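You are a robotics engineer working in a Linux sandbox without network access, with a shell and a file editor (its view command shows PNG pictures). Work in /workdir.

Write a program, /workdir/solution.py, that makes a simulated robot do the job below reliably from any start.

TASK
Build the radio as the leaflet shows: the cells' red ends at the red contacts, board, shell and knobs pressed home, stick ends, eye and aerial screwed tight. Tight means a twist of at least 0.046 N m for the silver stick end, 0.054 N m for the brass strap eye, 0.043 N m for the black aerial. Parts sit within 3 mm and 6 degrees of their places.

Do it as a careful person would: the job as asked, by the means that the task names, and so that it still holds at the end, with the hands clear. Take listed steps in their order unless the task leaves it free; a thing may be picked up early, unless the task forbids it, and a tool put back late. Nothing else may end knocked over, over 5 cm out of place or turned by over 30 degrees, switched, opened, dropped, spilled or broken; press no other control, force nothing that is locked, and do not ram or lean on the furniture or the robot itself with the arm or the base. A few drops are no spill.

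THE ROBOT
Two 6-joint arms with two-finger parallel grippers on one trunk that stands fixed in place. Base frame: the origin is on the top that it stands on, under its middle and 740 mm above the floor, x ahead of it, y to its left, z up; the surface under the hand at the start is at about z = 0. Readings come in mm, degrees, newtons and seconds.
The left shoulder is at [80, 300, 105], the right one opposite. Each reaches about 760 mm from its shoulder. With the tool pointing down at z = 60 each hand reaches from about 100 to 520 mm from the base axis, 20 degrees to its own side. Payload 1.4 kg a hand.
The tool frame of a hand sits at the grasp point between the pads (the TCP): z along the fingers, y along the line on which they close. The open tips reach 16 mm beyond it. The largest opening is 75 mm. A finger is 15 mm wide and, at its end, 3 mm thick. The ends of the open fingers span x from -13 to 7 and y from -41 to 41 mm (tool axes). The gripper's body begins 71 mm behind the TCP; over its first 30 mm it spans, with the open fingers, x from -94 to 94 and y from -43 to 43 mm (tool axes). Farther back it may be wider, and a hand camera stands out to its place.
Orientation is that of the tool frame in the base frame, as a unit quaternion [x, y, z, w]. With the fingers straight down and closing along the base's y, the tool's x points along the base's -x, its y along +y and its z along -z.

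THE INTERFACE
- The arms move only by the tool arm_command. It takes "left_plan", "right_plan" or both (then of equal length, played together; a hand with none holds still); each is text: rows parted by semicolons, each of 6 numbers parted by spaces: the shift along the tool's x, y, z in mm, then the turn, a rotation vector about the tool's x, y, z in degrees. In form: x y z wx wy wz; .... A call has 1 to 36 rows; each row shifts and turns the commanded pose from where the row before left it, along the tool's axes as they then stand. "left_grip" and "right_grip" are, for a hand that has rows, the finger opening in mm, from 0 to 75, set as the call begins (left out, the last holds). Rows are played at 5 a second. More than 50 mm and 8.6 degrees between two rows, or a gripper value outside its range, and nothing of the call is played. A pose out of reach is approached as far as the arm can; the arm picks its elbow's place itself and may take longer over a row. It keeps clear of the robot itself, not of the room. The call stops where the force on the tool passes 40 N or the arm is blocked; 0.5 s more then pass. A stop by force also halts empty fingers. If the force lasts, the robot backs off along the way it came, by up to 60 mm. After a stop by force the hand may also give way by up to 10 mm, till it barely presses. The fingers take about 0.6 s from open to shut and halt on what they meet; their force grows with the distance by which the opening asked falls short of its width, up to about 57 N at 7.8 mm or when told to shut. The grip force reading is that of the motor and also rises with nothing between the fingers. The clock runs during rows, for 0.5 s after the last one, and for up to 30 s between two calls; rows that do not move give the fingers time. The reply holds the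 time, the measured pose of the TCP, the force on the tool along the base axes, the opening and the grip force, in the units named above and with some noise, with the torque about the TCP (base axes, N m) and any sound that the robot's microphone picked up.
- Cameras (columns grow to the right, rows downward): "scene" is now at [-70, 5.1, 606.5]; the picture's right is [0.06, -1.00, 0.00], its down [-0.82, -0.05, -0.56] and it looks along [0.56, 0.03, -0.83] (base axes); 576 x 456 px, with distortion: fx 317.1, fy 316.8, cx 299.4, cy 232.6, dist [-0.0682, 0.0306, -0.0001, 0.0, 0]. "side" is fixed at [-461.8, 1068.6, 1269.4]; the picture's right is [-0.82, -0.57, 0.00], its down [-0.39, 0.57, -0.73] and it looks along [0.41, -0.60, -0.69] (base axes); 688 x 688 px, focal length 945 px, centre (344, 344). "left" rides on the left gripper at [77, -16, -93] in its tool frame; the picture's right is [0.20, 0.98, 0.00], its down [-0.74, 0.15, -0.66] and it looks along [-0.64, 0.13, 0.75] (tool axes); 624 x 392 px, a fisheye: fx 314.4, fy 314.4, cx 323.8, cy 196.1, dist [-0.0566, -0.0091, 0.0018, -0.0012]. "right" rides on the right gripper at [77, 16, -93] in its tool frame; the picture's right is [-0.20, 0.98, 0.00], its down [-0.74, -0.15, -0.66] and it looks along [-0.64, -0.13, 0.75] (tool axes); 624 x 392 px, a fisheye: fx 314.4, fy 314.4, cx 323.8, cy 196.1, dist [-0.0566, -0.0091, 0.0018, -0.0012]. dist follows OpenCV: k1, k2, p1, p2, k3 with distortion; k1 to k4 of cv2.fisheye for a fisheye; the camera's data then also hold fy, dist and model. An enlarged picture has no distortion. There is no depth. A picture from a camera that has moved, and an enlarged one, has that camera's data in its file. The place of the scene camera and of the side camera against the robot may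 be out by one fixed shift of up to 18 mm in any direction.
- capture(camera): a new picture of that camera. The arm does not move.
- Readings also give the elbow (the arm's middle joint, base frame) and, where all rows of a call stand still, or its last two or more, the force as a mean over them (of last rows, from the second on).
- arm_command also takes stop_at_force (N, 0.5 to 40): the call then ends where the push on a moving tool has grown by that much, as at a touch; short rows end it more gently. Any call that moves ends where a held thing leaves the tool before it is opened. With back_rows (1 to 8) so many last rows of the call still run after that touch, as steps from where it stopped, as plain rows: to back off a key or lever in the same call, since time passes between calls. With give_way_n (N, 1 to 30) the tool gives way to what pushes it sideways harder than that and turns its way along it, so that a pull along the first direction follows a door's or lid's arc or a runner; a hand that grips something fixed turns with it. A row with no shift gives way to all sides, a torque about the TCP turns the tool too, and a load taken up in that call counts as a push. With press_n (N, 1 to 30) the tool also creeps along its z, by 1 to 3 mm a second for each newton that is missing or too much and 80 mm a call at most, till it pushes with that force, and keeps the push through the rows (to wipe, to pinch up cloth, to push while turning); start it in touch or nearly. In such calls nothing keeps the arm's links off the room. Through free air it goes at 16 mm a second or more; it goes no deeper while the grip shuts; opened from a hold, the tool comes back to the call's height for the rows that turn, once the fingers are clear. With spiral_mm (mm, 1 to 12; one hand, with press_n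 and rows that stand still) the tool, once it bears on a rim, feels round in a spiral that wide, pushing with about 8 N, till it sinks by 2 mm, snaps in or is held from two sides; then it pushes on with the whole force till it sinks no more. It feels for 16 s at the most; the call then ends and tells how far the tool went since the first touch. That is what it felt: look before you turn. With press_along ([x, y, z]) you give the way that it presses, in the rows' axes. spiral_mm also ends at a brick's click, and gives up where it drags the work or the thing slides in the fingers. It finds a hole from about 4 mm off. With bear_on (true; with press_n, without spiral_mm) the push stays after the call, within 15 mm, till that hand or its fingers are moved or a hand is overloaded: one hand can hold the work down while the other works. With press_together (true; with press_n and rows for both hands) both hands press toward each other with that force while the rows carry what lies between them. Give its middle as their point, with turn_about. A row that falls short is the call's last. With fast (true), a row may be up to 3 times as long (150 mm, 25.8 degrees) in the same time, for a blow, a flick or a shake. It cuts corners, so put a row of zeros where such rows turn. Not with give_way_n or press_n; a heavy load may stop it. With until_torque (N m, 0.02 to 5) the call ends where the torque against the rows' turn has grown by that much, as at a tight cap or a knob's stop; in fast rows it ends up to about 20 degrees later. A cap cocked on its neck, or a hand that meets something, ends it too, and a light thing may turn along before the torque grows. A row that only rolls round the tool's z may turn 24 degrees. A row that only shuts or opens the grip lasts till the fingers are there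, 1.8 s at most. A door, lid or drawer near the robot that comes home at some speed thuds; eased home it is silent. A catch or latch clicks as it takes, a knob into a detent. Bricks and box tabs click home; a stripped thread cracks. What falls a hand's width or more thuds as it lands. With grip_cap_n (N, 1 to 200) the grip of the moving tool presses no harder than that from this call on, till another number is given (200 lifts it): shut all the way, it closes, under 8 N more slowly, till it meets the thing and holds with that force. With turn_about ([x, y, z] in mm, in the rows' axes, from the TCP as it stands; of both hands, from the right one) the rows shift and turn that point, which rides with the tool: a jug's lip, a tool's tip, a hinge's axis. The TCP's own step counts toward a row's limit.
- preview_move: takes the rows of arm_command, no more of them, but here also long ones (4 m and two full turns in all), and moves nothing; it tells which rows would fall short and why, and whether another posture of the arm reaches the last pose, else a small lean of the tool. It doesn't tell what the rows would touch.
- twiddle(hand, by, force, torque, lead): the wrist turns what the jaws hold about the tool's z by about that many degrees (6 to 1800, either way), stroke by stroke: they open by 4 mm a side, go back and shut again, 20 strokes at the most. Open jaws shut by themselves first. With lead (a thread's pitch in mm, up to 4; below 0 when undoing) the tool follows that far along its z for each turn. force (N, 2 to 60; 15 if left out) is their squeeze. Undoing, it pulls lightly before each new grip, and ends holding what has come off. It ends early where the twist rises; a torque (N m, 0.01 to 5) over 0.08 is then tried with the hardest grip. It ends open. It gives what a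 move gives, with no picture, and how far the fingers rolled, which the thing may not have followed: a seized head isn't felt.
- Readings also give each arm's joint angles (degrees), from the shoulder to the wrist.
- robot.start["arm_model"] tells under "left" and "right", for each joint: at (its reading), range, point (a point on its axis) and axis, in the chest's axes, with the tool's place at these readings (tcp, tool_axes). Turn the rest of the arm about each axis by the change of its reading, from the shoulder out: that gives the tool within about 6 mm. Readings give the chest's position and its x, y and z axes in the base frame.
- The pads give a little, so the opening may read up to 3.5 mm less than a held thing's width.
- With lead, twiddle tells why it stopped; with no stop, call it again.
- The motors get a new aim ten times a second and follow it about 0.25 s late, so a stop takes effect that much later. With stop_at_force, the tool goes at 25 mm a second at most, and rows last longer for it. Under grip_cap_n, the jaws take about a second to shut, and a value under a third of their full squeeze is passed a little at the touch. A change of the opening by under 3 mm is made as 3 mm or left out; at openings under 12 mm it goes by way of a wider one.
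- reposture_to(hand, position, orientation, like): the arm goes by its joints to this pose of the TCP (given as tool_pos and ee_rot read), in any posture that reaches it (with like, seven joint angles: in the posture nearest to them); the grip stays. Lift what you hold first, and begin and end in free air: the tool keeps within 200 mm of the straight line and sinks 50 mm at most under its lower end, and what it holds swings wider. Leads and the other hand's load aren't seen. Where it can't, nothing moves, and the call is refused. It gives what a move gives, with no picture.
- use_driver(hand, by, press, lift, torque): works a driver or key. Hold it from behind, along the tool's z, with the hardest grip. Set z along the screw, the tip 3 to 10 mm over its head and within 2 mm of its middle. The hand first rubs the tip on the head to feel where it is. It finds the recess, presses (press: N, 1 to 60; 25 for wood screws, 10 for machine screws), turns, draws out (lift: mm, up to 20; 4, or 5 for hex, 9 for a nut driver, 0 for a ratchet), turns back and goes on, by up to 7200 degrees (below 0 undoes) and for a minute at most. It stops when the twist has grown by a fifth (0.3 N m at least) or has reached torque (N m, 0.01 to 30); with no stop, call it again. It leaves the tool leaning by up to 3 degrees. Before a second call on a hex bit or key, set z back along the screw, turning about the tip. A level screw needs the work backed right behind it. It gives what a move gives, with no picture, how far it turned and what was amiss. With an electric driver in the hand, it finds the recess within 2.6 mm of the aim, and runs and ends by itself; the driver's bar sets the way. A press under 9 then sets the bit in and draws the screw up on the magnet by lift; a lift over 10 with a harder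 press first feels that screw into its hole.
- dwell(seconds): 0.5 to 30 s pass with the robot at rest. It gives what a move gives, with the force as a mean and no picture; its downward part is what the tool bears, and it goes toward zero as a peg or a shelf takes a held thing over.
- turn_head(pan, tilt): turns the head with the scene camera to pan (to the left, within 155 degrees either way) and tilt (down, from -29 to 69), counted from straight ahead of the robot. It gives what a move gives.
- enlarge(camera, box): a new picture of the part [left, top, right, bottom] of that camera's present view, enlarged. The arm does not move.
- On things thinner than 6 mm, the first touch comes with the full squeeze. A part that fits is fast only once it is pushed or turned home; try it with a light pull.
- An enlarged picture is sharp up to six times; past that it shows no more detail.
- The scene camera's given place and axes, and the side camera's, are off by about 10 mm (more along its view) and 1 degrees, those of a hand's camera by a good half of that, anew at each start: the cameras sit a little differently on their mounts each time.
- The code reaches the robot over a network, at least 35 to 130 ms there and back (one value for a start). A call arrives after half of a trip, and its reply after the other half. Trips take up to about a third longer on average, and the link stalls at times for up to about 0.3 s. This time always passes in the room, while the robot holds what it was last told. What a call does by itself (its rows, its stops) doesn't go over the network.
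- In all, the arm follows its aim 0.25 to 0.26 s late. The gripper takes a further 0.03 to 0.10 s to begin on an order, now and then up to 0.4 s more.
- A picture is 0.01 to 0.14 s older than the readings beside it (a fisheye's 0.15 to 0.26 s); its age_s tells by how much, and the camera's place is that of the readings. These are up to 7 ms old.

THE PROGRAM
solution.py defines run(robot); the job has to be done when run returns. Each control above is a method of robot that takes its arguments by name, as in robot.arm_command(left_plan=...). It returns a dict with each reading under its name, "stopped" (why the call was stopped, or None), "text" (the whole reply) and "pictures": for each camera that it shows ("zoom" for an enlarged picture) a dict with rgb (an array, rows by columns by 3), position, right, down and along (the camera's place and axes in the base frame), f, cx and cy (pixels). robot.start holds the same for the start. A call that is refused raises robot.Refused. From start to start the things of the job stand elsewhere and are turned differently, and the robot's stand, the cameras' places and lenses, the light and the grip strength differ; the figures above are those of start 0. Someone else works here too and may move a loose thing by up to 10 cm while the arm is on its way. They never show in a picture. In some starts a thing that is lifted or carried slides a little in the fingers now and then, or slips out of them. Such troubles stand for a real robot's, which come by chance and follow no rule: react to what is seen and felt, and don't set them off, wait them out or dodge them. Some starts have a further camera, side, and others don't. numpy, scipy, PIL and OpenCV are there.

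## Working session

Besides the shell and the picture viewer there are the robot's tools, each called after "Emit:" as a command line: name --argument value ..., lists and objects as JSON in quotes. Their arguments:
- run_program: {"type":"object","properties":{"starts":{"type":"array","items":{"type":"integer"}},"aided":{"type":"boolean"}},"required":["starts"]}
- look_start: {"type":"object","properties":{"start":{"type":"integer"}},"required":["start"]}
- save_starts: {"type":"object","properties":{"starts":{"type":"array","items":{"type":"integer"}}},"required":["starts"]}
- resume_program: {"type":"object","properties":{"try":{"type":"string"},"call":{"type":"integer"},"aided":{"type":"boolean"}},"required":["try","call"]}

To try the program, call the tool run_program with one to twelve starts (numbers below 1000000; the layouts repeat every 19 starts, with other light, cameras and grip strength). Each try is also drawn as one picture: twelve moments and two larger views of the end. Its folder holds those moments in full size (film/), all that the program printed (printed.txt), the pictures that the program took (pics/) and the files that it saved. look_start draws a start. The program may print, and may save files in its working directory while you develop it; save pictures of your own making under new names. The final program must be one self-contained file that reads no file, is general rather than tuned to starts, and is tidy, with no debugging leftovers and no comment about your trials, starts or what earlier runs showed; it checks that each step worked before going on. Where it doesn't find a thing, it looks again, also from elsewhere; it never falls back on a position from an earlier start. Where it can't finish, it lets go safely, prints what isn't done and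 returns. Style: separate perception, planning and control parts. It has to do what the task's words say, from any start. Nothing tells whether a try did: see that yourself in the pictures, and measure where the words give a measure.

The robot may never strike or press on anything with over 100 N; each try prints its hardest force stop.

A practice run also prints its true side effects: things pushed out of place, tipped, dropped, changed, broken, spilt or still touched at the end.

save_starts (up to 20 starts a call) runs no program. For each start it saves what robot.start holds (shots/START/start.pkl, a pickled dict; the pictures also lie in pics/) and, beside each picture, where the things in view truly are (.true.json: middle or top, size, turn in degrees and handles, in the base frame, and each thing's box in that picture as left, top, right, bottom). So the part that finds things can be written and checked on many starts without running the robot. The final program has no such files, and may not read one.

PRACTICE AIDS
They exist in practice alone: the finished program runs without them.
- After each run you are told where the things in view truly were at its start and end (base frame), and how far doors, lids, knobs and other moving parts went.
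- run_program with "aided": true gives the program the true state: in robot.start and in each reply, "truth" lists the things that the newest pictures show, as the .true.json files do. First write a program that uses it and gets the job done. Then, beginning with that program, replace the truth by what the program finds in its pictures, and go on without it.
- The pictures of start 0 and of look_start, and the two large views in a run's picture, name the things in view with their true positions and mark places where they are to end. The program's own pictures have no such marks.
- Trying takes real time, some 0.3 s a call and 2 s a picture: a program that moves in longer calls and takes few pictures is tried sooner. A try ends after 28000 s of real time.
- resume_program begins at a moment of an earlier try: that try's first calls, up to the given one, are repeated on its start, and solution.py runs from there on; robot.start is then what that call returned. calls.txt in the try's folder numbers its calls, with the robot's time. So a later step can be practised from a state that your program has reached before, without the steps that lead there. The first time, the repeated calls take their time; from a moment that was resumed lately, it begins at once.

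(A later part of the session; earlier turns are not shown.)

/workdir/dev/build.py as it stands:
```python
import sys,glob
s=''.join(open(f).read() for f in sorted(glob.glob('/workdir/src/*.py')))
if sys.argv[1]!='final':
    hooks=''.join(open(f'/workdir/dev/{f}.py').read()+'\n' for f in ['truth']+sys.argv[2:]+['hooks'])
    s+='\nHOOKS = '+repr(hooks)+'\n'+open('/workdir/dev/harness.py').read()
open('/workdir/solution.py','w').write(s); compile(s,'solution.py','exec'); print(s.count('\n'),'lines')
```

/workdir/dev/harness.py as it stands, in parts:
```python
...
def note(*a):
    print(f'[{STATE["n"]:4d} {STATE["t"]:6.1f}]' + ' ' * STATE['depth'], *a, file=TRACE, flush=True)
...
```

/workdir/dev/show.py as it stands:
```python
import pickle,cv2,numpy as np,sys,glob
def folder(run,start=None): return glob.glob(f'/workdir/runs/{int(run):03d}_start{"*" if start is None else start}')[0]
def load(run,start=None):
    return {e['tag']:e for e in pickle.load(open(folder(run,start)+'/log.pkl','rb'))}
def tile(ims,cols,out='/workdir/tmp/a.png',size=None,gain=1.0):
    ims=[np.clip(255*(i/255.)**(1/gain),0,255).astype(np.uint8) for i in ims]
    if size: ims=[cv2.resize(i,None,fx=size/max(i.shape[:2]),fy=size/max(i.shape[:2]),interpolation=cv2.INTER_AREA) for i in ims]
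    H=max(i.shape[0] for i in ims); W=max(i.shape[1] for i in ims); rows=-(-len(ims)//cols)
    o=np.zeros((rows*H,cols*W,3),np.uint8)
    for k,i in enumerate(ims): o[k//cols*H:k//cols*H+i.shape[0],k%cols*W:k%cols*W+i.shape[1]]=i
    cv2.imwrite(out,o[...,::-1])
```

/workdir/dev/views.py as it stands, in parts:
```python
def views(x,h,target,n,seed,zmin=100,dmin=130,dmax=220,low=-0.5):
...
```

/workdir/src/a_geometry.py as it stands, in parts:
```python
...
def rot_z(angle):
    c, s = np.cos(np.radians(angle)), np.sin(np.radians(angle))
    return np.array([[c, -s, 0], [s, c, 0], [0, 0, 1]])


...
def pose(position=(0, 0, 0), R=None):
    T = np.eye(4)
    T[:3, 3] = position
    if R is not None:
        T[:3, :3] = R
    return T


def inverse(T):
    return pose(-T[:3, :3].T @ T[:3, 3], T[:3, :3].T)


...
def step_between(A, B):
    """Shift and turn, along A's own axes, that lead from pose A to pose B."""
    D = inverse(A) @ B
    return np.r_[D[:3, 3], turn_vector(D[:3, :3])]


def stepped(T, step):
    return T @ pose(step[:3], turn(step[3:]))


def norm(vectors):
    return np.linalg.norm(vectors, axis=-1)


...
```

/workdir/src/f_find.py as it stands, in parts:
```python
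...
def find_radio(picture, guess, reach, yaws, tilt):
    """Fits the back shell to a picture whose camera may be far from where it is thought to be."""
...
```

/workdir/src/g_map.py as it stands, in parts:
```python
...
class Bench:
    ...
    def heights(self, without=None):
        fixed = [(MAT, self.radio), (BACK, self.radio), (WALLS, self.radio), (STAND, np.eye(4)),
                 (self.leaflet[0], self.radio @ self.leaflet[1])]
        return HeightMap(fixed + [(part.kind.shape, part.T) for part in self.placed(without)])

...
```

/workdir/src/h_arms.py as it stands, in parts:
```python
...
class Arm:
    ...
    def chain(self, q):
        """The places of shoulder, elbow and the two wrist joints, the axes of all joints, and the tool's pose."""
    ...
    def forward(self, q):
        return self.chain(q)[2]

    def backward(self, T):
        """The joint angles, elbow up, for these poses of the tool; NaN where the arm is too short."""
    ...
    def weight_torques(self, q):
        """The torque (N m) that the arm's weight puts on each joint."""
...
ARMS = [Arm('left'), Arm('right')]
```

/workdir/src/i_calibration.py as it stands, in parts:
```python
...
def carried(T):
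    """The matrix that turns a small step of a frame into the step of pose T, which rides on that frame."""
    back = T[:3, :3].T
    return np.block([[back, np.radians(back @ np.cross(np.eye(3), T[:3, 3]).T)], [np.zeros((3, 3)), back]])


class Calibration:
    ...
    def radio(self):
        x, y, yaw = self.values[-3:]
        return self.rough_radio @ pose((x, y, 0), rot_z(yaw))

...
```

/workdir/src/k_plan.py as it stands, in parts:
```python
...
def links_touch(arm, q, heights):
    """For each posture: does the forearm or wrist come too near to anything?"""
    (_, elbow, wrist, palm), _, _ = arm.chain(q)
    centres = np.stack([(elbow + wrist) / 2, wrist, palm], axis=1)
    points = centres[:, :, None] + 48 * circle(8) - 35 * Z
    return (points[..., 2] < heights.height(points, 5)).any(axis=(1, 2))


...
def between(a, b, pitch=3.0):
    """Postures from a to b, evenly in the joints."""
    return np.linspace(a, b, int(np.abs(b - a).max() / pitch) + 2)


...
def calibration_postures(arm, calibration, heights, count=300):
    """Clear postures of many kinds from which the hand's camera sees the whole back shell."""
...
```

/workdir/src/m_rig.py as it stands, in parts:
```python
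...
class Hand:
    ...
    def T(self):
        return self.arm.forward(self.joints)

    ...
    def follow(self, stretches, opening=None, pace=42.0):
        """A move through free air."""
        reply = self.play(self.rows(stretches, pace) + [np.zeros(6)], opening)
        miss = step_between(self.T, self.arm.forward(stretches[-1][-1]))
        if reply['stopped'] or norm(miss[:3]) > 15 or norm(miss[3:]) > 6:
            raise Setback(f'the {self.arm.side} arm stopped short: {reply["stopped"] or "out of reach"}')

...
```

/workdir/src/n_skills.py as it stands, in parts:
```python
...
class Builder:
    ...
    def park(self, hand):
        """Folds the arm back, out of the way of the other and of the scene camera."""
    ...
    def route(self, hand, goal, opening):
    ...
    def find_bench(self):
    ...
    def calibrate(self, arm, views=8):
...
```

```bash
cd /workdir; grep -v "^.\{14\} * \. . arm_com" runs/011_start4/trace.txt | cut -c1-220 | head -60; sed -n '/line_up/,$p' runs/011_start4/trace.txt | cut -c1-240;  tail -22 runs/011_start11/trace.txt | head -8 | cut -c1-260
```

```text
[   0    0.0] park
[   1    5.4] park
[   2   10.8] find_bench
[   3   10.8]  radio fit 0.66 [80.44 47.22  4.75 -0.36  0.21  0.09]
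[   4   10.8]  radio fit 0.73 [ 0.21 -3.13  4.19  0.03  0.27  0.12]
[   4   10.8] calibrate
[   4   10.8]  park
[  11   21.8]  fingers 24.0 0.9 [-3.09 -0.89 -3.14 -0.29 -0.35  0.6 ]
[  11   21.8]  fingers 75.0 0.88 [-4.81 -0.63 -0.58 -0.25  0.17  0.43]
[  13   25.3]  radio fit 0.66 [  3.96 -22.77   6.76  -1.9   -2.6    0.33]
[  15   33.3]  radio fit 0.76 [-0.61  2.79  2.01 -0.1  -0.25  0.4 ]
[  18   43.2]  radio fit 0.78 [-3.58 -0.65 -3.32 -0.53  0.23  0.2 ]
[  20   47.6]  radio fit 0.74 [-0.93  1.82  0.7   0.3  -0.24  0.04]
[  22   50.4]  radio fit 0.75 [-0.24 -0.76 -1.06 -0.22 -0.03  0.17]
[  24   53.9]  radio fit 0.8 [-0.05 -0.26 -0.18 -0.18 -0.19 -0.06]
[  26   60.1]  radio fit 0.78 [ 2.17 -1.69  0.89 -0.15  0.01 -0.2 ]
[  28   65.4]  radio fit 0.71 [ 0.63 -0.42 -0.78 -0.03 -0.27 -0.25]
[  28   65.4] cal [-1.86  0.15 -0.65 -0.38  2.59 -0.55  0.   -0.02  0.04  0.27  0.23  0.1   0.93 -3.71 -2.33  0.    0.2  -0.38] radio [331.01  53.23   8.  ] -87.61
[  28   65.4] resid [0.45 0.62 0.48 0.14 0.11 0.14]
[  28   65.4] calibrate
[  28   65.4]  park
[  37   83.1]  fingers 23.5 0.85 [ 3.69  3.29 -4.81 -0.24 -0.18 -0.43]
[  37   83.1]  fingers 75.0 0.78 [ 3.12  3.26 -4.16 -0.21  0.16 -0.18]
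[  39   86.0]  radio fit 0.64 [  8.09 -18.31   3.35  -0.81   1.18  -2.26]
[  41   93.5]  radio fit 0.7 [-2.62  1.23  9.6  -0.09  1.11 -0.67]
[  43   97.2]  radio fit 0.68 [-2.16 -1.83  5.63  0.06  0.93  0.43]
[  45  104.3]  radio fit 0.74 [ 1.6   0.98 -0.37 -0.57 -0.06 -0.11]
[  47  108.5]  radio fit 0.65 [ 0.1  -4.26 -2.21 -0.11  0.4   0.08]
[  49  113.9]  radio fit 0.69 [ 2.14 -0.43 -1.56 -0.45 -0.17 -0.24]
[  51  116.6]  radio fit 0.73 [ 0.04  1.67  1.72 -0.11  0.33 -0.01]
[  53  120.4]  radio fit 0.66 [-0.54 -3.26 -2.54 -0.09  0.3   0.43]
[  53  120.4] cal [-0.01  0.8  -1.58 -0.31  0.78 -0.08 -0.    0.    0.18  0.39 -0.92  0.11 -1.82 -0.65  4.96 -0.41 -0.29  0.04] radio [320.15  41.24   8.  ] -90.07
[  53  120.4] resid [1.45 1.18 1.23 0.28 0.28 0.28]
[  53  120.4] survey
[  53  120.4]  park
[  53  120.4]  park
[  55  129.8]  true radio [315.  40.   8.] est [320.15  41.24   8.  ]
[  55  129.8] line_up main board 0
[  55  129.8]  leg right slant 0 last False cost 18.2 take [ 308. -210.   28.] put [148.  90.  21.] q [ 17.  11. 115.  54.  90.  17.]
[  55  129.8]  park
[  57  136.2]  saw main board 0.72 [ 313.2 -210.7   12.4] up [ 0.   -0.01  1.  ] vs truth [ 3.2 -0.7 -2.6]
[  57  136.2]  leg right slant 0 last False cost 15.7 take [ 311. -211.   28.] put [148.  90.  22.] q [ 17.  13. 113.  55.  90.  17.]
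[  57  136.2]  park
[  57  136.2] take main board
[  64  146.9] set_down
[  66  150.8]  held main board 0.82 moved [-0.73  0.22  0.39] [0.1  0.23 0.03] vs truth [3.2 2.3 0.3]
[  70  156.3] line_up main board 0
[  70  156.3]  leg left slant 0 last True cost 3.5 take [149.  90.  21.] put [332.  41.  38.] q [ 57.  -1. 130.  51.  90.  67.]
[  70  156.3]  park
[  73  168.1]  saw main board 0.86 [151.2  88.6   6.5] up [-0.   -0.01  1.  ] vs truth [ 2.2  0.6 -0.5]
[  73  168.1]  leg left slant 0 last True cost -0.0 take [149.  88.  20.] put [332.  41.  38.] q [ 57.  -1. 130.  51.  90.  66.]
[  73  168.1]  park
[  73  168.1] take main board
[  80  177.2] insert 0
[  80  177.2]  aim 0
[  82  180.6]   held main board 0.82 moved [-1.05 -0.02  0.06] [ 0.58 -0.32 -0.1 ] vs truth [4.2 2.2 0. ]
[  82  180.6]   radio seen off by [-0.63  1.2   0.6 ] [ 0.05 -0.34  0.03]
[  87  185.7]   held main board 0.68 moved [-0.04 -0.    0.03] [ 0.15 -0.15 -0.03] vs truth [3.8 1.7 0.4]
[  87  185.7]   radio seen off by [-1.75  0.1   1.03] [ 0.05 -0.39 -0.15]
[  95  196.3]  radio seen off by [-1.66  0.5   1.24] [ 0.13 -0.28 -0.19]
[  55  129.8] line_up main board 0
[  55  129.8]  leg right slant 0 last False cost 18.2 take [ 308. -210.   28.] put [148.  90.  21.] q [ 17.  11. 115.  54.  90.  17.]
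[  55  129.8]  park
[  56  136.2]   . r arm_com 21 {'right_grip': 48.0} [ 310.97 -208.2    75.26] F [-2.3, -0.4, -0.3] w 48.0 0.0  
[  57  136.2]  saw main board 0.72 [ 313.2 -210.7   12.4] up [ 0.   -0.01  1.  ] vs truth [ 3.2 -0.7 -2.6]
[  57  136.2]  leg right slant 0 last False cost 15.7 take [ 311. -211.   28.] put [148.  90.  22.] q [ 17.  13. 113.  55.  90.  17.]
[  57  136.2]  park
[  57  136.2] take main board
[  58  139.5]   . r arm_com 3 {'right_grip': 34.0} [ 309.43 -210.49   65.61] F [-0.9, -0.3, 1.4] w 34.1 0.0  
[  59  140.9]   . r arm_com 4  [ 310.6  -210.78   37.7 ] F [-1.3, -0.4, 0.8] w 34.1 0.1  
[  60  142.0]   . r arm_com 3  [ 311.73 -210.26   28.29] F [-0.3, 0.6, 0.6] w 34.1 0.0  
[  61  143.2]   . r arm_com 3  [ 310.64 -211.07   26.51] F [2.3, 0.9, 0.2] w 34.1 0.0  
[  62  144.4]   . r arm_com 3  [ 310.64 -210.77   26.92] F [1.9, -0.1, -0.2] w 34.1 0.1  
[  63  145.5]   . r arm_com 1 {'grip_cap_n': 30.0, 'right_grip': 0.0} [ 311.53 -211.28   27.23] F [-0.1, 0.5, 0.1] w 23.2 28.2  
[  64  146.9]   . r arm_com 4  [ 311.85 -211.1    48.72] F [0.2, -0.2, -1.6] w 23.2 28.5  
[  64  146.9] set_down
[  65  150.8]   . r arm_com 16  [147.55  90.31  46.32] F [0.3, 0.3, 1.5] w 23.2 27.5  
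[  66  150.8]  held main board 0.82 moved [-0.73  0.22  0.39] [0.1  0.23 0.03] vs truth [3.2 2.3 0.3]
[  67  152.4]   . r arm_com 4  [147.54  89.58  27.14] F [-0.1, -0.5, 0.4] w 23.2 28.3  
[  68  153.6]   . r arm_com 3  [147.64  89.38  22.54] F [0.4, -0.5, 0.8] w 23.2 28.0  
[  69  154.5]   . r arm_com 1 {'right_grip': 29.0} [148.05  89.47  21.54] F [-2.1, -3.4, -0.1] w 29.1 0.0  
[  70  156.3]   . r arm_com 6 {'right_grip': 34.0} [147.87  90.15  63.7 ] F [1.1, 0.2, -1.3] w 34.1 0.0  
[  70  156.3] line_up main board 0
[  70  156.3]  leg left slant 0 last True cost 3.5 take [149.  90.  21.] put [332.  41.  38.] q [ 57.  -1. 130.  51.  90.  67.]
[  70  156.3]  park
[  71  163.7]    . r arm_com 33  [ 346.13 -257.71  438.65] F [-0.1, 0.2, 1.4] w 34.1 0.0  
[  72  168.1]   . l arm_com 19 {'left_grip': 48.0} [152.45  89.92  66.26] F [-1.5, 1.8, -1.3] w 48.0 0.0  
[  73  168.1]  saw main board 0.86 [151.2  88.6   6.5] up [-0.   -0.01  1.  ] vs truth [ 2.2  0.6 -0.5]
[  73  168.1]  leg left slant 0 last True cost -0.0 take [149.  88.  20.] put [332.  41.  38.] q [ 57.  -1. 130.  51.  90.  66.]
[  73  168.1]  park
[  73  168.1] take main board
[  74  169.6]   . l arm_com 3 {'left_grip': 34.0} [148.56  88.41  57.96] F [0.3, 0.8, 1.5] w 34.1 0.1  
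[  75  171.0]   . l arm_com 4  [148.67  87.23  30.16] F [-0.3, 0.2, 1.4] w 34.1 0.1  
[  76  172.1]   . l arm_com 3  [147.93  88.47  20.24] F [0.2, 0.3, 0.7] w 34.1 0.0  
[  77  173.3]   . l arm_com 3  [148.12  87.24  19.33] F [0.3, 0.9, 0.5] w 34.1 0.1  
[  78  174.5]   . l arm_com 3  [149.12  87.56  19.33] F [0.6, -1.3, -0.6] w 34.1 0.0  
[  79  175.8]   . l arm_com 1 {'grip_cap_n': 30.0, 'left_grip': 0.0} [149.53  88.07  19.56] F [-1.5, 0.9, 0.3] w 23.2 28.1  
[  80  177.2]   . l arm_com 4  [150.22  87.73  40.7 ] F [0.2, -0.3, -0.6] w 23.2 28.4  
[  80  177.2] insert 0
[  80  177.2]  aim 0
[  81  180.6]    . l arm_com 13  [330.94  41.29  67.79] F [0.6, -0.3, 1.6] w 23.2 28.5  
[  82  180.6]   held main board 0.82 moved [-1.05 -0.02  0.06] [ 0.58 -0.32 -0.1 ] vs truth [4.2 2.2 0. ]
[  82  180.6]   radio seen off by [-0.63  1.2   0.6 ] [ 0.05 -0.34  0.03]
[  83  182.1]    . l arm_com 3  [330.04  42.34  54.58] F [1.2, -0.5, 0.3] w 23.2 28.6  
[  84  183.2]    . l arm_com 3  [330.36  42.12  51.99] F [-0.3, 1.1, 1.2] w 23.2 28.9  
[  85  184.5]    . l arm_com 3  [331.16  43.03  49.47] F [-0.8, 0.8, 1.4] w 23.2 28.1  
[  86  185.7]    . l arm_com 3  [329.87  42.73  49.04] F [-0.1, -0.3, -0.6] w 23.2 28.4  
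[  87  185.7]   held main board 0.68 moved [-0.04 -0.    0.03] [ 0.15 -0.15 -0.03] vs truth [3.8 1.7 0.4]
[  87  185.7]   radio seen off by [-1.75  0.1   1.03] [ 0.05 -0.39 -0.15]
[  88  187.1]    . l arm_com 3  [329.16  41.21  46.89] F [-1.1, 0.8, -0.2] w 23.2 28.4  
[  89  188.3]    . l arm_com 3  [328.78  41.29  44.59] F [1.0, -0.6, 0.1] w 23.2 28.5  
[  90  189.5]    . l arm_com 3  [328.9   41.38  44.13] F [1.8, -0.6, 0.5] w 23.2 28.2  
[  91  191.0]   . l arm_com 5 {'stop_at_force': 10} [328.82  41.16  38.81] F [0.7, 0.6, 1.4] w 23.2 28.6  
[  92  193.6]   . l arm_com 10 {'press_n': 25} [327.28  42.55  33.29] F [2.7, -0.2, 25.6] w 23.2 28.0  heard: snap
[  93  194.6]   . l arm_com 1 {'left_grip': 29.0} [327.36  40.83  32.87] F [3.0, -2.2, 25.1] w 29.1 0.0  
[  94  196.3]   . l arm_com 6  [329.14  40.39  64.71] F [0.1, 0.5, -1.1] w 29.1 0.0  
[  95  196.3]  radio seen off by [-1.66  0.5   1.24] [ 0.13 -0.28 -0.19]
[  95  196.3]  check main board (array([ 0.02,  0.  , -0.38,  0.02, -0.18,  0.24]), np.float64(0.8801432021598696)) seat vs truth [5.2 1.2 0. ]
[  37   83.5]  radio fit 0.43 [-13.76  -6.14   8.09   0.15   4.96  -3.09]
[  38   87.8]   . r arm_com 5  [304.9 101.2 173.2] F [3.3, 2.4, 1.4] w 74.5 0.1  
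[  39   87.8]  radio fit 0.68 [-8.93 -9.26 12.69  0.13  3.1  -3.25]
[  40   95.0]   . r arm_com 21  [193.39 -19.88 212.03] F [-0.3, 0.8, -0.4] w 74.5 0.0 stopped in row 20 (right hand): the arm was blocked (upper arm on something outside); the commanded pose is now the measured one the right upper arm leant on something, up to
[  40   95.0]  SETBACK calibrate the right arm stopped short: stopped in row 20 (right hand): the arm was blocked (upper arm on something outside); the commanded pose is now the measured one
[  40   95.0] Traceback (most recent call last):
  File "solution.py", line 2054, in run
    try: (G.get('dev_run') or _run)(Spy(robot))
```

```bash
cd /workdir; python - <<'E'
p='/workdir/src/k_plan.py'; s=open(p).read()
s=s.replace('''    """For each posture: does the forearm or wrist come too near to anything?"""
    (_, elbow, wrist, palm), _, _ = arm.chain(q)
    centres = np.stack([(elbow + wrist) / 2, wrist, palm], axis=1)
''','''    """For each posture: does the elbow, forearm or wrist come too near to anything?"""
    (_, elbow, wrist, palm), _, _ = arm.chain(q)
    centres = np.stack([elbow, (elbow + wrist) / 2, wrist, palm], axis=1)
''')
open(p,'w').write(s)
E
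cat > dev/x2.py <<'E'
def dev_run(robot):
    b=Builder(robot); out=[]; rng=np.random.default_rng(1)
    for hand in b.rig.hands.values(): b.park(hand)
    b.find_bench(); c=b.rig.calibration
    for arm in ARMS:
        b.calibrate(arm,6); hand=b.rig.hands[arm]; H=b.bench.heights(); Q=calibration_postures(arm,c,H,2000); Q=Q[rng.permutation(len(Q))[:22]]
        def view(st):
            picture=hand.picture(c.radio[:3,3],135); fit=find_radio(picture,c.radio,15,(0,-2,2),1)
            out.append(dict(arm=ARMS.index(arm),read=picture.read,cam=picture.T,T=fit.T,info=fit.information,sup=fit.support,path=np.vstack(st)[-6:],readings={k:v for k,v in b.rig.readings.items() if k.startswith(arm.side)}))
        while len(Q):
            k=np.abs(Q-hand.joints).max(1).argmin(); q=Q[k]; Q=np.delete(Q,k,0)
            try:
                st=b.route(hand,arm.forward(q),75); hand.follow(st); view(st)
                if len(Q)%5==0:
                    d=rng.choice([-1,1],6)*2.5
                    for s in (1,-1):
                        st=[between(hand.joints,q+s*d),between(q+s*d,q)]; hand.follow(st); view(st)
            except Setback as e: note('skip',e)
    pickle.dump(out,open('views.pkl','wb'))
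E
python dev/build.py dev aid x2
```

```text
2056 lines
```

Emit:
run_program --starts '[4,11,5,13]' --aided true

```text
start 4: the program ran to its end; ended at 257 s after 170 calls; force stops 0; side effects: none; picture: runs/012_start4/film.png
truly, at the start (base frame, mm): yellow cell middle [154.0, -24.0, 9.0], turned -108.0 degrees; yellow cell middle [300.0, -110.0, 17.0], turned -90.0 degrees; black display middle [484.0, -222.0, 22.0], turned -62.0 degrees; purple radio module middle [307.0, -375.0, 30.0], turned -103.0 degrees; red gimbal middle [483.0, 0.0, 32.0], turned 103.0 degrees; orange switch middle [444.0, -377.0, 32.0], turned -159.0 degrees; blue gimbal middle [223.0, -358.0, 32.0], turned 156.0 degrees; orange switch middle [474.0, -311.0, 32.0], turned -30.0 degrees; green main board middle [310.0, -210.0, 15.0], turned -90.0 degrees; white front shell middle [322.0, 383.0, 21.0], turned 45.0 degrees; silver stick end middle [397.0, -245.0, 14.0], turned -160.0 degrees; black knob middle [250.0, 175.0, 16.0], turned -90.0 degrees; silver stick end middle [413.0, -323.0, 14.0], turned -104.0 degrees; black knob middle [302.0, 193.0, 16.0], turned 83.0 degrees; brass strap eye middle [436.0, 219.0, 16.0], turned -29.0 degrees; black aerial middle [455.0, -110.0, 48.0], turned -90.0 degrees
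truly, at the end (base frame, mm): yellow cell middle [154.0, -24.0, 9.0], turned -108.0 degrees; yellow cell middle [300.0, -110.0, 17.0], turned -90.0 degrees; black display middle [484.0, -222.0, 22.0], turned -62.0 degrees; purple radio module middle [307.0, -375.0, 30.0], turned -103.0 degrees; red gimbal middle [483.0, 0.0, 32.0], turned 103.0 degrees; orange switch middle [444.0, -377.0, 32.0], turned -159.0 degrees; blue gimbal middle [223.0, -358.0, 32.0], turned 156.0 degrees; orange switch middle [474.0, -311.0, 32.0], turned -30.0 degrees; green main board middle [310.0, -210.0, 15.0], turned -90.0 degrees; white front shell middle [322.0, 383.0, 21.0], turned 45.0 degrees; silver stick end middle [397.0, -245.0, 14.0], turned -160.0 degrees; black knob middle [250.0, 175.0, 16.0], turned -90.0 degrees; silver stick end middle [413.0, -323.0, 14.0], turned -104.0 degrees; black knob middle [302.0, 193.0, 16.0], turned 83.0 degrees; brass strap eye middle [436.0, 219.0, 16.0], turned -29.0 degrees; black aerial middle [455.0, -110.0, 48.0], turned -90.0 degrees
real 386 cpu 54

start 11: the program ran to its end; ended at 280 s after 173 calls; force stops 0; side effects: none; picture: runs/012_start11/film.png
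truly, at the start (base frame, mm): yellow cell middle [250.0, 40.0, 17.0], turned -90.0 degrees; yellow cell middle [300.0, 40.0, 17.0], turned -90.0 degrees; black display middle [245.0, -149.0, 22.0], turned 81.0 degrees; purple radio module middle [223.0, -229.0, 30.0], turned -5.0 degrees; red gimbal middle [454.0, 130.0, 32.0], turned -131.0 degrees; orange switch middle [430.0, -36.0, 32.0], turned 153.0 degrees; blue gimbal middle [359.0, -239.0, 30.0], turned -61.0 degrees; orange switch middle [469.0, -205.0, 32.0], turned 161.0 degrees; green main board middle [310.0, -60.0, 15.0], turned -90.0 degrees; white front shell middle [313.0, 511.0, 21.0], turned 88.0 degrees; silver stick end middle [430.0, -87.0, 14.0], turned 121.0 degrees; black knob middle [245.0, 333.0, 16.0], turned 127.0 degrees; silver stick end middle [414.0, -144.0, 14.0], turned -101.0 degrees; black knob middle [310.0, 345.0, 16.0], turned 51.0 degrees; brass strap eye middle [430.0, 286.0, 16.0], turned 163.0 degrees; black aerial middle [455.0, 40.0, 48.0], turned -90.0 degrees
truly, at the end (base frame, mm): yellow cell middle [250.0, 40.0, 17.0], turned -90.0 degrees; yellow cell middle [300.0, 40.0, 17.0], turned -90.0 degrees; black display middle [245.0, -149.0, 22.0], turned 81.0 degrees; purple radio module middle [223.0, -229.0, 30.0], turned -5.0 degrees; red gimbal middle [454.0, 130.0, 32.0], turned -131.0 degrees; orange switch middle [430.0, -36.0, 32.0], turned 153.0 degrees; blue gimbal middle [359.0, -239.0, 30.0], turned -61.0 degrees; orange switch middle [469.0, -205.0, 32.0], turned 161.0 degrees; green main board middle [310.0, -60.0, 15.0], turned -90.0 degrees; white front shell middle [313.0, 511.0, 21.0], turned 88.0 degrees; silver stick end middle [430.0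, -87.0, 14.0], turned 121.0 degrees; black knob middle [245.0, 333.0, 16.0], turned 127.0 degrees; silver stick end middle [414.0, -144.0, 14.0], turned -101.0 degrees; black knob middle [310.0, 345.0, 16.0], turned 51.0 degrees; brass strap eye middle [430.0, 286.0, 16.0], turned 163.0 degrees; black aerial middle [455.0, 40.0, 48.0], turned -90.0 degrees
real 419 cpu 55

start 5: the program ran to its end; ended at 247 s after 172 calls; force stops 0; side effects: none; picture: runs/012_start5/film.png
truly, at the start (base frame, mm): yellow cell middle [160.0, -69.0, 17.0], turned 168.0 degrees; yellow cell middle [250.0, -60.0, 17.0], turned -90.0 degrees; black display middle [397.0, -189.0, 22.0], turned 94.0 degrees; purple radio module middle [305.0, -300.0, 30.0], turned 18.0 degrees; red gimbal middle [438.0, 116.0, 32.0], turned -29.0 degrees; orange switch middle [208.0, -316.0, 32.0], turned -3.0 degrees; blue gimbal middle [139.0, -232.0, 29.0], turned 141.0 degrees; orange switch middle [326.0, -149.0, 32.0], turned 54.0 degrees; green main board middle [260.0, -186.0, 15.0], turned 119.0 degrees; white front shell middle [301.0, 451.0, 21.0], turned 29.0 degrees; silver stick end middle [343.0, -229.0, 14.0], turned 122.0 degrees; black knob middle [143.0, 235.0, 8.0], turned -88.0 degrees; silver stick end middle [375.0, -257.0, 14.0], turned -81.0 degrees; black knob middle [255.0, 225.0, 16.0], turned -90.0 degrees; brass strap eye middle [357.0, 273.0, 16.0], turned -127.0 degrees; black aerial middle [405.0, -60.0, 48.0], turned -90.0 degrees
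truly, at the end (base frame, mm): yellow cell middle [160.0, -69.0, 17.0], turned 168.0 degrees; yellow cell middle [250.0, -60.0, 17.0], turned -90.0 degrees; black display middle [397.0, -189.0, 22.0], turned 94.0 degrees; purple radio module middle [305.0, -300.0, 30.0], turned 18.0 degrees; red gimbal middle [438.0, 116.0, 32.0], turned -29.0 degrees; orange switch middle [208.0, -316.0, 32.0], turned -3.0 degrees; blue gimbal middle [139.0, -232.0, 29.0], turned 141.0 degrees; orange switch middle [326.0, -149.0, 32.0], turned 54.0 degrees; green main board middle [260.0, -186.0, 15.0], turned 119.0 degrees; white front shell middle [301.0, 451.0, 21.0], turned 29.0 degrees; silver stick end middle [343.0, -229.0, 14.0], turned 122.0 degrees; black knob middle [143.0, 235.0, 8.0], turned -88.0 degrees; silver stick end middle [375.0, -257.0, 14.0], turned -81.0 degrees; black knob middle [255.0, 225.0, 16.0], turned -90.0 degrees; brass strap eye middle [357.0, 273.0, 16.0], turned -127.0 degrees; black aerial middle [405.0, -60.0, 48.0], turned -90.0 degrees
real 383 cpu 47

start 13: the program ran to its end; ended at 259 s after 172 calls; force stops 0; side effects: none; picture: runs/012_start13/film.png
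truly, at the start (base frame, mm): yellow cell middle [206.0, -16.0, 17.0], turned 24.0 degrees; yellow cell middle [323.0, -87.0, 17.0], turned -170.0 degrees; black display middle [225.0, -115.0, 22.0], turned 172.0 degrees; purple radio module middle [215.0, -217.0, 30.0], turned 52.0 degrees; red gimbal middle [483.0, 160.0, 32.0], turned -161.0 degrees; orange switch middle [296.0, -276.0, 32.0], turned -104.0 degrees; blue gimbal middle [452.0, -193.0, 32.0], turned -36.0 degrees; orange switch middle [422.0, -327.0, 8.0], turned -104.0 degrees; green main board middle [283.0, -130.0, 15.0], turned -93.0 degrees; white front shell middle [314.0, 473.0, 21.0], turned 61.0 degrees; silver stick end middle [352.0, -169.0, 14.0], turned 147.0 degrees; black knob middle [244.0, 332.0, 16.0], turned -173.0 degrees; silver stick end middle [348.0, -254.0, 14.0], turned -126.0 degrees; black knob middle [305.0, 275.0, 16.0], turned -90.0 degrees; brass strap eye middle [362.0, 321.0, 16.0], turned 108.0 degrees; black aerial middle [455.0, -10.0, 48.0], turned -90.0 degrees
truly, at the end (base frame, mm): yellow cell middle [206.0, -16.0, 17.0], turned 24.0 degrees; yellow cell middle [323.0, -87.0, 17.0], turned -170.0 degrees; black display middle [225.0, -115.0, 22.0], turned 172.0 degrees; purple radio module middle [215.0, -217.0, 30.0], turned 52.0 degrees; red gimbal middle [483.0, 160.0, 32.0], turned -161.0 degrees; orange switch middle [296.0, -276.0, 32.0], turned -104.0 degrees; blue gimbal middle [452.0, -193.0, 32.0], turned -36.0 degrees; orange switch middle [422.0, -327.0, 8.0], turned -104.0 degrees; green main board middle [283.0, -130.0, 15.0], turned -93.0 degrees; white front shell middle [314.0, 473.0, 21.0], turned 61.0 degrees; silver stick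 end middle [352.0, -169.0, 14.0], turned 147.0 degrees; black knob middle [244.0, 332.0, 16.0], turned -173.0 degrees; silver stick end middle [348.0, -254.0, 14.0], turned -126.0 degrees; black knob middle [305.0, 275.0, 16.0], turned -90.0 degrees; brass strap eye middle [362.0, 321.0, 16.0], turned 108.0 degrees; black aerial middle [455.0, -10.0, 48.0], turned -90.0 degrees
real 383 cpu 47
```

```bash
cd /workdir; cat > tmp/v4.py <<'E'
exec(open('/workdir/dev/lib.py').read())
import pickle
JIG={4:(315,40),11:(315,190),5:(265,90),13:(315,140)}
def jac(arm,q):
    (sh,el,wr,pa),ax,T=arm.chain(q); P=[arm.base,sh,el,wr,pa,pa]
    return np.array([np.r_[T[:3,:3].T@np.radians(np.cross(a,T[:3,3]-p)),T[:3,:3].T@a] for p,a in zip(P,ax)]).T,T
D={}
for s in JIG:
    V=pickle.load(open(f'runs/012_start{s}/views.pkl','rb')); C=pickle.load(open(f'runs/012_start{s}/cal.pkl','rb')); TJ=pose([*JIG[s],8],rot_z(-90))
    for a,arm in enumerate(ARMS):
        M=stepped(C['mounts'][a],C['values'][18*a+12:18*a+18]); d=[]
        for v in V:
            if v['arm']!=a or v['sup']<.6: continue
            seen=inverse(v['T'])@v['cam']; tool=TJ@seen@inverse(M); J,T=jac(arm,v['read']); A=carried(seen@inverse(M)); cov=A@np.linalg.inv(v['info'])@A.T
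            d.append(dict(q=v['read'],e=step_between(T,tool),J=J,T=T,cov=cov,dir=np.sign(v['path'][-1]-v['path'][-3]),qe=arm.backward(tool)-v['read'],sup=v['sup'],tau=arm.weight_torques(v['read']),dist=norm(seen[:3,3])))
        D[s,a]=d
if __name__=='__main__':
  for key in [(4,1),(11,0)]:
    print(key)
    for x in D[key]: print(x['q'].round().astype(int),x['qe'],x['dir'].astype(int),x['tau'][1:].round(1),round(x['sup'],2),np.sqrt(np.diag(x['cov'])).round(2)[[0,2,3]])
E
python tmp/v4.py
```

```text
Traceback (most recent call last):
  File "/workdir/tmp/v4.py", line 15, in <module>
    d.append(dict(q=v['read'],e=step_between(T,tool),J=J,T=T,cov=cov,dir=np.sign(v['path'][-1]-v['path'][-3]),qe=arm.backward(tool)-v['read'],sup=v['sup'],tau=arm.weight_torques(v['read']),dist=norm(seen[:3,3])))
                                                                                               ~~~~~~~~~^^^^
IndexError: index -3 is out of bounds for axis 0 with size 2
```

```bash
cd /workdir; sed -i "s/v\['path'\]\[-3\]/v['path'][-2]/" tmp/v4.py; python tmp/v4.py
```

```text
(4, 1)
[ 20  -6 102  58  63  81] [ 0.39 -0.41 -0.11  0.36  1.25  0.35] [ 1 -1  1 -1  1  1] [ 4.8  5.7  0.5  0.2 -0. ] 0.7 [0.27 0.1  0.07]
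[ 25 -23 112  63  57  81] [ 0.47 -0.59  0.03  0.18  1.43  0.45] [ 1 -1  1  1 -1 -1] [ 2.3  5.6  0.5  0.2 -0. ] 0.73 [0.24 0.13 0.06]
[ 24 -23 112  65  55  80] [ 0.55 -0.58 -0.04  0.15  1.42  0.55] [ 1  1  1 -1  1  1] [ 2.3  5.5  0.5  0.3 -0. ] 0.73 [0.24 0.14 0.05]
[ 24 -22 112  64  56  81] [ 0.81 -0.61  0.06  0.13  1.43  0.58] [-1 -1 -1  1 -1 -1] [ 2.4  5.6  0.5  0.2 -0. ] 0.73 [0.24 0.13 0.06]
[ 25 -31 124  41  60  90] [ 0.63 -0.69  0.02  0.51  1.51  0.32] [ 1 -1  1 -1  1  1] [ 1.7  6.   0.9  0.2 -0. ] 0.71 [0.25 0.1  0.06]
[ 58 -17 102  56  96  59] [ 1.55 -0.34  0.4   0.19  2.18  0.97] [ 1  1 -1  1  1 -1] [ 3.2  5.7  0.8 -0.  -0. ] 0.72 [0.16 0.1  0.05]
[ 64 -26 117  49 102  60] [ 1.8  -0.04  0.09  0.48  2.37  1.11] [ 1 -1  1 -1  1  1] [ 2.2  5.9  0.8 -0.1 -0. ] 0.72 [0.12 0.11 0.04]
[ 65 -24 121  49 103  53] [ 1.62 -0.04  0.18  0.25  2.24  1.17] [ 1  1  1  1  1 -1] [ 2.4  5.8  0.7 -0.1 -0. ] 0.72 [0.1  0.13 0.04]
[ 44  -9 101  50  86  39] [ 1.25 -0.4   0.2   0.27  2.03  0.67] [-1  1 -1  1 -1 -1] [ 4.5  5.8  0.8  0.  -0. ] 0.73 [0.18 0.09 0.05]
[ 44  -9 101  49  84  39] [ 1.04 -0.44  0.25  0.24  1.87  0.56] [-1 -1  1  1  1  1] [ 4.5  5.9  0.8  0.  -0. ] 0.73 [0.18 0.09 0.05]
[ 44  -9 101  51  85  40] [ 0.97 -0.46  0.21  0.31  1.94  0.63] [ 1  1 -1 -1 -1 -1] [ 4.5  5.8  0.8  0.  -0. ] 0.73 [0.19 0.09 0.05]
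[ 25 -17  92  80  72   2] [ 0.86 -0.82  0.29 -0.07  1.65  0.9 ] [-1 -1 -1  1 -1 -1] [ 2.6  5.1  0.5  0.1 -0. ] 0.71 [0.19 0.18 0.04]
[ 38 -30 115  62  60   1] [ 1.05 -0.9   0.45 -0.14  1.99  0.87] [ 1 -1  1 -1 -1 -1] [ 1.3  5.5  0.6  0.2 -0. ] 0.69 [0.15 0.21 0.04]
[ 35 -35 117  60  80 -15] [ 1.47 -0.91  0.41  0.06  1.89  0.91] [-1 -1  1 -1  1 -1] [0.8 5.6 0.7 0.1 0. ] 0.69 [0.13 0.19 0.04]
[ 55 -23 120  38  90 -39] [ 0.87 -0.54  0.54 -0.02  1.62  0.36] [ 1  1  1 -1  1 -1] [ 2.8  6.   0.9 -0.   0. ] 0.71 [0.09 0.08 0.04]
[ 56 -38 114  61  97 -50] [ 1.83 -0.61  0.43  0.09  2.22  1.07] [ 1 -1 -1  1  1 -1] [ 0.3  5.5  0.8 -0.1  0. ] 0.7 [0.15 0.14 0.04]
[ 56 -37 114  62  97 -52] [ 1.76 -0.62  0.4   0.11  2.22  0.97] [ 1 -1  1 -1 -1  1] [ 0.3  5.4  0.8 -0.1  0. ] 0.7 [0.16 0.15 0.04]
[ 56 -38 114  60  97 -50] [ 2.14 -0.64  0.41  0.13  2.3   1.11] [-1  1 -1  1  1 -1] [ 0.3  5.5  0.8 -0.1  0. ] 0.7 [0.15 0.14 0.04]
[ 79 -32 123  47 112 -62] [ 1.47 -0.07  0.34  0.12  2.02  0.7 ] [ 1  1  1 -1  1 -1] [ 1.4  5.9  0.8 -0.1  0. ] 0.71 [0.17 0.11 0.04]
[ 54 -20 106  62  87 -95] [ 1.1  -0.22  0.1   0.04  1.74  0.71] [-1  1 -1  1 -1 -1] [ 2.8  5.6  0.7 -0.   0. ] 0.69 [0.22 0.1  0.05]
[  32  -17  118   47   70 -108] [ 0.5  -0.61  0.3  -0.03  1.34  0.36] [-1  1  1 -1 -1 -1] [3.4 5.9 0.7 0.1 0. ] 0.65 [0.14 0.17 0.04]
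[ 38  -2  97  61  77 -68] [ 0.41 -0.48  0.34 -0.16  1.32  0.34] [ 1  1 -1  1  1  1] [5.3 5.6 0.5 0.1 0. ] 0.65 [0.12 0.13 0.05]
[ 41 -22 102  75  69 -45] [ 0.75 -0.71  0.49 -0.37  1.68  0.76] [ 1 -1  1  1 -1  1] [2.2 5.3 0.5 0.1 0. ] 0.69 [0.15 0.19 0.04]
[ 41 -21 102  75  68 -45] [ 0.94 -0.7   0.47 -0.34  1.63  0.84] [ 1 -1  1 -1  1 -1] [2.2 5.3 0.5 0.1 0. ] 0.69 [0.15 0.2  0.05]
[ 41 -22 103  74  69 -46] [ 0.88 -0.74  0.49 -0.34  1.65  0.73] [-1  1 -1  1 -1  1] [2.2 5.3 0.5 0.1 0. ] 0.69 [0.15 0.19 0.04]
[ 65 -18 106  65 104 -12] [ 1.56 -0.21  0.33  0.12  1.93  1.11] [ 1  1  1 -1  1  1] [ 2.9  5.5  0.5 -0.1  0. ] 0.7 [0.13 0.18 0.04]
[ 82   6  89  67 116  20] [1.24 0.49 0.07 0.29 1.73 1.1 ] [ 1  1 -1  1  1  1] [ 6.3  5.5  0.4 -0.2  0. ] 0.73 [0.13 0.12 0.03]
[ 47  21  64  79  83 -47] [ 0.47 -0.16  0.22 -0.17  1.46  0.47] [-1  1 -1  1 -1 -1] [8.3 5.2 0.3 0.  0. ] 0.65 [0.14 0.11 0.07]
[  6  -7 105  73  46  12] [ 0.16 -0.75  0.28 -0.    1.1   0.14] [-1 -1  1 -1 -1  1] [ 4.3  5.3  0.2  0.3 -0. ] 0.71 [0.16 0.15 0.04]
[ 44   6  82  67  78 107] [ 0.93 -0.1  -0.1   0.25  1.54  0.58] [ 1  1 -1 -1  1  1] [ 6.5  5.5  0.5  0.1 -0. ] 0.68 [0.32 0.16 0.09]
[ 44   6  83  67  79 107] [ 0.92 -0.05 -0.09  0.21  1.59  0.61] [-1 -1  1  1 -1 -1] [ 6.5  5.5  0.5  0.1 -0. ] 0.68 [0.31 0.15 0.09]
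[ 44   6  83  68  77 106] [ 0.76 -0.06 -0.21  0.33  1.51  0.54] [ 1  1 -1 -1  1  1] [ 6.4  5.5  0.5  0.1 -0. ] 0.68 [0.31 0.15 0.09]
(11, 0)
[ 42 -35 122  72 105  73] [ 1.9  -1.29  0.37 -0.2   0.6   0.21] [ 1  1  1 -1 -1 -1] [ 0.6  5.4  0.4 -0.1 -0. ] 0.69 [0.12 0.13 0.04]
[ 41 -25 113  65 108  69] [ 1.4  -1.31  0.47 -0.33  0.26 -0.52] [-1  1 -1 -1  1 -1] [ 2.   5.6  0.6 -0.1 -0. ] 0.68 [0.16 0.13 0.05]
[ 42 -25 112  65 109  69] [ 1.44 -1.32  0.38 -0.21  0.35 -0.47] [-1 -1  1  1 -1 -1] [ 2.1  5.6  0.6 -0.1 -0. ] 0.67 [0.17 0.13 0.05]
[ 41 -25 113  65 107  68] [ 1.32 -1.32  0.45 -0.31  0.3  -0.52] [ 1  1 -1 -1  1  1] [ 2.   5.5  0.6 -0.1 -0. ] 0.69 [0.16 0.13 0.05]
[ 62 -37 111  78 124  43] [ 3.68 -0.24 -0.25  1.17  1.55  2.09] [ 1 -1 -1  1  1 -1] [ 0.   5.1  0.5 -0.2  0. ] 0.75 [0.13 0.1  0.03]
[ 76 -28 111  81 124  42] [ 3.15  0.04 -0.12  0.65  0.92  1.78] [ 1  1 -1  1 -1 -1] [ 1.2  5.2  0.3 -0.2  0. ] 0.73 [0.13 0.12 0.03]
[ 60 -20 120  57 126  34] [ 1.85 -0.81  0.4   0.1   0.68  0.25] [-1  1  1 -1  1 -1] [ 2.7  5.6  0.4 -0.2  0. ] 0.71 [0.08 0.09 0.04]
[ 54   4  88  82 110  43] [ 1.35 -1.03  0.85 -1.   -0.02 -0.51] [-1  1 -1  1 -1  1] [ 5.8  5.2  0.1 -0.1  0. ] 0.68 [0.14 0.16 0.05]
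[ 15 -27 107  81  90  58] [ 0.42 -1.45  0.35 -0.58 -0.16 -1.36] [-1 -1  1 -1 -1  1] [ 1.3  5.2  0.4  0.  -0. ] 0.71 [0.19 0.1  0.05]
[ 14 -27 107  80  88  58] [ 0.23 -1.45  0.34 -0.6  -0.27 -1.37] [ 1 -1  1 -1  1  1] [ 1.3  5.2  0.4  0.  -0. ] 0.7 [0.19 0.1  0.05]
[ 16 -27 107  80  90  59] [ 0.64 -1.45  0.33 -0.58 -0.11 -1.18] [-1  1 -1  1 -1 -1] [ 1.3  5.2  0.4  0.  -0. ] 0.7 [0.19 0.1  0.05]
[ -5 -15  97  78  67  34] [-0.54 -1.42  0.57 -0.68 -0.62 -2.14] [-1  1 -1 -1 -1 -1] [ 3.   5.2  0.4  0.2 -0. ] 0.68 [0.28 0.1  0.07]
[-14 -26 119  73  63  42] [-1.02 -1.47  0.41 -0.28 -0.74 -2.67] [-1 -1  1 -1 -1  1] [ 1.7  5.4  0.3  0.2 -0. ] 0.69 [0.17 0.09 0.06]
[-12  -4 103  73  57   1] [-0.88 -1.52  0.96 -0.89 -0.58 -2.31] [ 1  1 -1  1 -1 -1] [ 4.7  5.3  0.1  0.2 -0. ] 0.71 [0.16 0.07 0.05]
[ 15 -12  99  71  79 -28] [ 0.24 -1.64  0.85 -1.04 -0.3  -1.37] [ 1 -1 -1 -1  1 -1] [3.7 5.4 0.4 0.1 0. ] 0.68 [0.18 0.08 0.06]
[ 18 -27 111  68  81 -48] [ 0.54 -1.87  0.72 -0.86 -0.24 -1.28] [ 1 -1  1 -1  1 -1] [1.7 5.5 0.6 0.  0. ] 0.72 [0.16 0.08 0.05]
[ 19 -26 111  68  82 -47] [ 0.6  -1.92  0.79 -0.88 -0.11 -1.17] [-1 -1 -1  1 -1 -1] [1.7 5.5 0.6 0.  0. ] 0.71 [0.16 0.08 0.05]
[ 18 -27 111  69  81 -47] [ 0.37 -1.9   0.73 -0.84 -0.25 -1.27] [ 1  1  1 -1  1  1] [1.6 5.4 0.6 0.  0. ] 0.72 [0.16 0.08 0.05]
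[ 11 -36 117  68  77 -36] [ 0.32 -1.93  0.44 -0.55 -0.2  -1.41] [-1 -1  1 -1 -1  1] [0.4 5.4 0.6 0.1 0. ] 0.73 [0.13 0.09 0.04]
[ 49 -17 105  75  98 -45] [ 1.42 -1.38  0.7  -1.01 -0.04 -0.42] [ 1  1 -1  1  1 -1] [ 2.9  5.3  0.3 -0.1  0. ] 0.72 [0.2  0.13 0.07]
[ 67 -26 123  72 117 -29] [ 2.46 -0.55  0.12  0.01  0.23  0.78] [ 1 -1  1 -1  1  1] [ 1.7  5.4  0.2 -0.2  0. ] 0.71 [0.13 0.11 0.05]
[ 65  -4 116  80 125 -36] [ 1.56 -0.63  0.41 -0.79 -0.75  0.12] [-1  1 -1  1  1 -1] [ 4.3  4.9 -0.2 -0.3  0. ] 0.7 [0.17 0.11 0.06]
[ 91 -33 136  71 129 -61] [ 2.61  0.33 -0.27  0.62 -0.08  1.67] [ 1 -1  1 -1  1 -1] [ 0.8  5.3  0.1 -0.3  0. ] 0.72 [0.18 0.1  0.05]
[ 92 -33 136  70 130 -62] [ 2.57  0.43 -0.3   0.6  -0.1   1.69] [1 1 1 1 1 1] [ 0.7  5.3  0.1 -0.3  0. ] 0.71 [0.18 0.1  0.05]
[ 91 -33 136  71 129 -61] [ 2.97  0.38 -0.24  0.69 -0.06  1.85] [-1 -1 -1 -1 -1 -1] [ 0.7  5.3  0.1 -0.3  0. ] 0.71 [0.18 0.09 0.05]
[ 74 -31 127  76 112 -78] [ 2.31 -0.46  0.07 -0.22 -0.07  0.86] [-1  1 -1  1 -1 -1] [ 1.   5.3  0.2 -0.2  0. ] 0.72 [0.21 0.13 0.07]
[ 60 -22 117  74 120 -95] [ 2.05 -0.95  0.5  -0.17  0.01  0.56] [-1  1 -1 -1  1 -1] [ 2.2  5.4  0.2 -0.2  0. ] 0.67 [0.32 0.1  0.08]
[33  4 87 78 89 -5] [ 0.56 -1.57  1.26 -1.53 -0.25 -1.3 ] [-1  1 -1  1 -1  1] [ 5.9  5.3  0.2  0.  -0. ] 0.69 [0.2  0.12 0.06]
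[ 53 -24 106  78 111   2] [ 2.09 -0.93  0.33 -0.29  0.54  0.4 ] [ 1 -1  1  1  1  1] [ 1.8  5.2  0.4 -0.2  0. ] 0.73 [0.15 0.1  0.04]
[  4 -30 121  77  75 101] [-0.41 -1.6   0.48 -0.44 -0.65 -2.24] [-1 -1  1 -1 -1  1] [ 1.1  5.3  0.3  0.1 -0. ] 0.71 [0.22 0.14 0.08]
[  4 -30 121  77  74 102] [-0.73 -1.59  0.57 -0.47 -0.72 -2.26] [-1  1 -1 -1  1 -1] [ 1.1  5.3  0.3  0.1 -0. ] 0.71 [0.23 0.15 0.08]
[  4 -30 121  76  75 101] [-0.52 -1.57  0.49 -0.46 -0.64 -2.23] [ 1 -1  1  1 -1  1] [ 1.2  5.3  0.3  0.1 -0. ] 0.71 [0.22 0.14 0.08]
```

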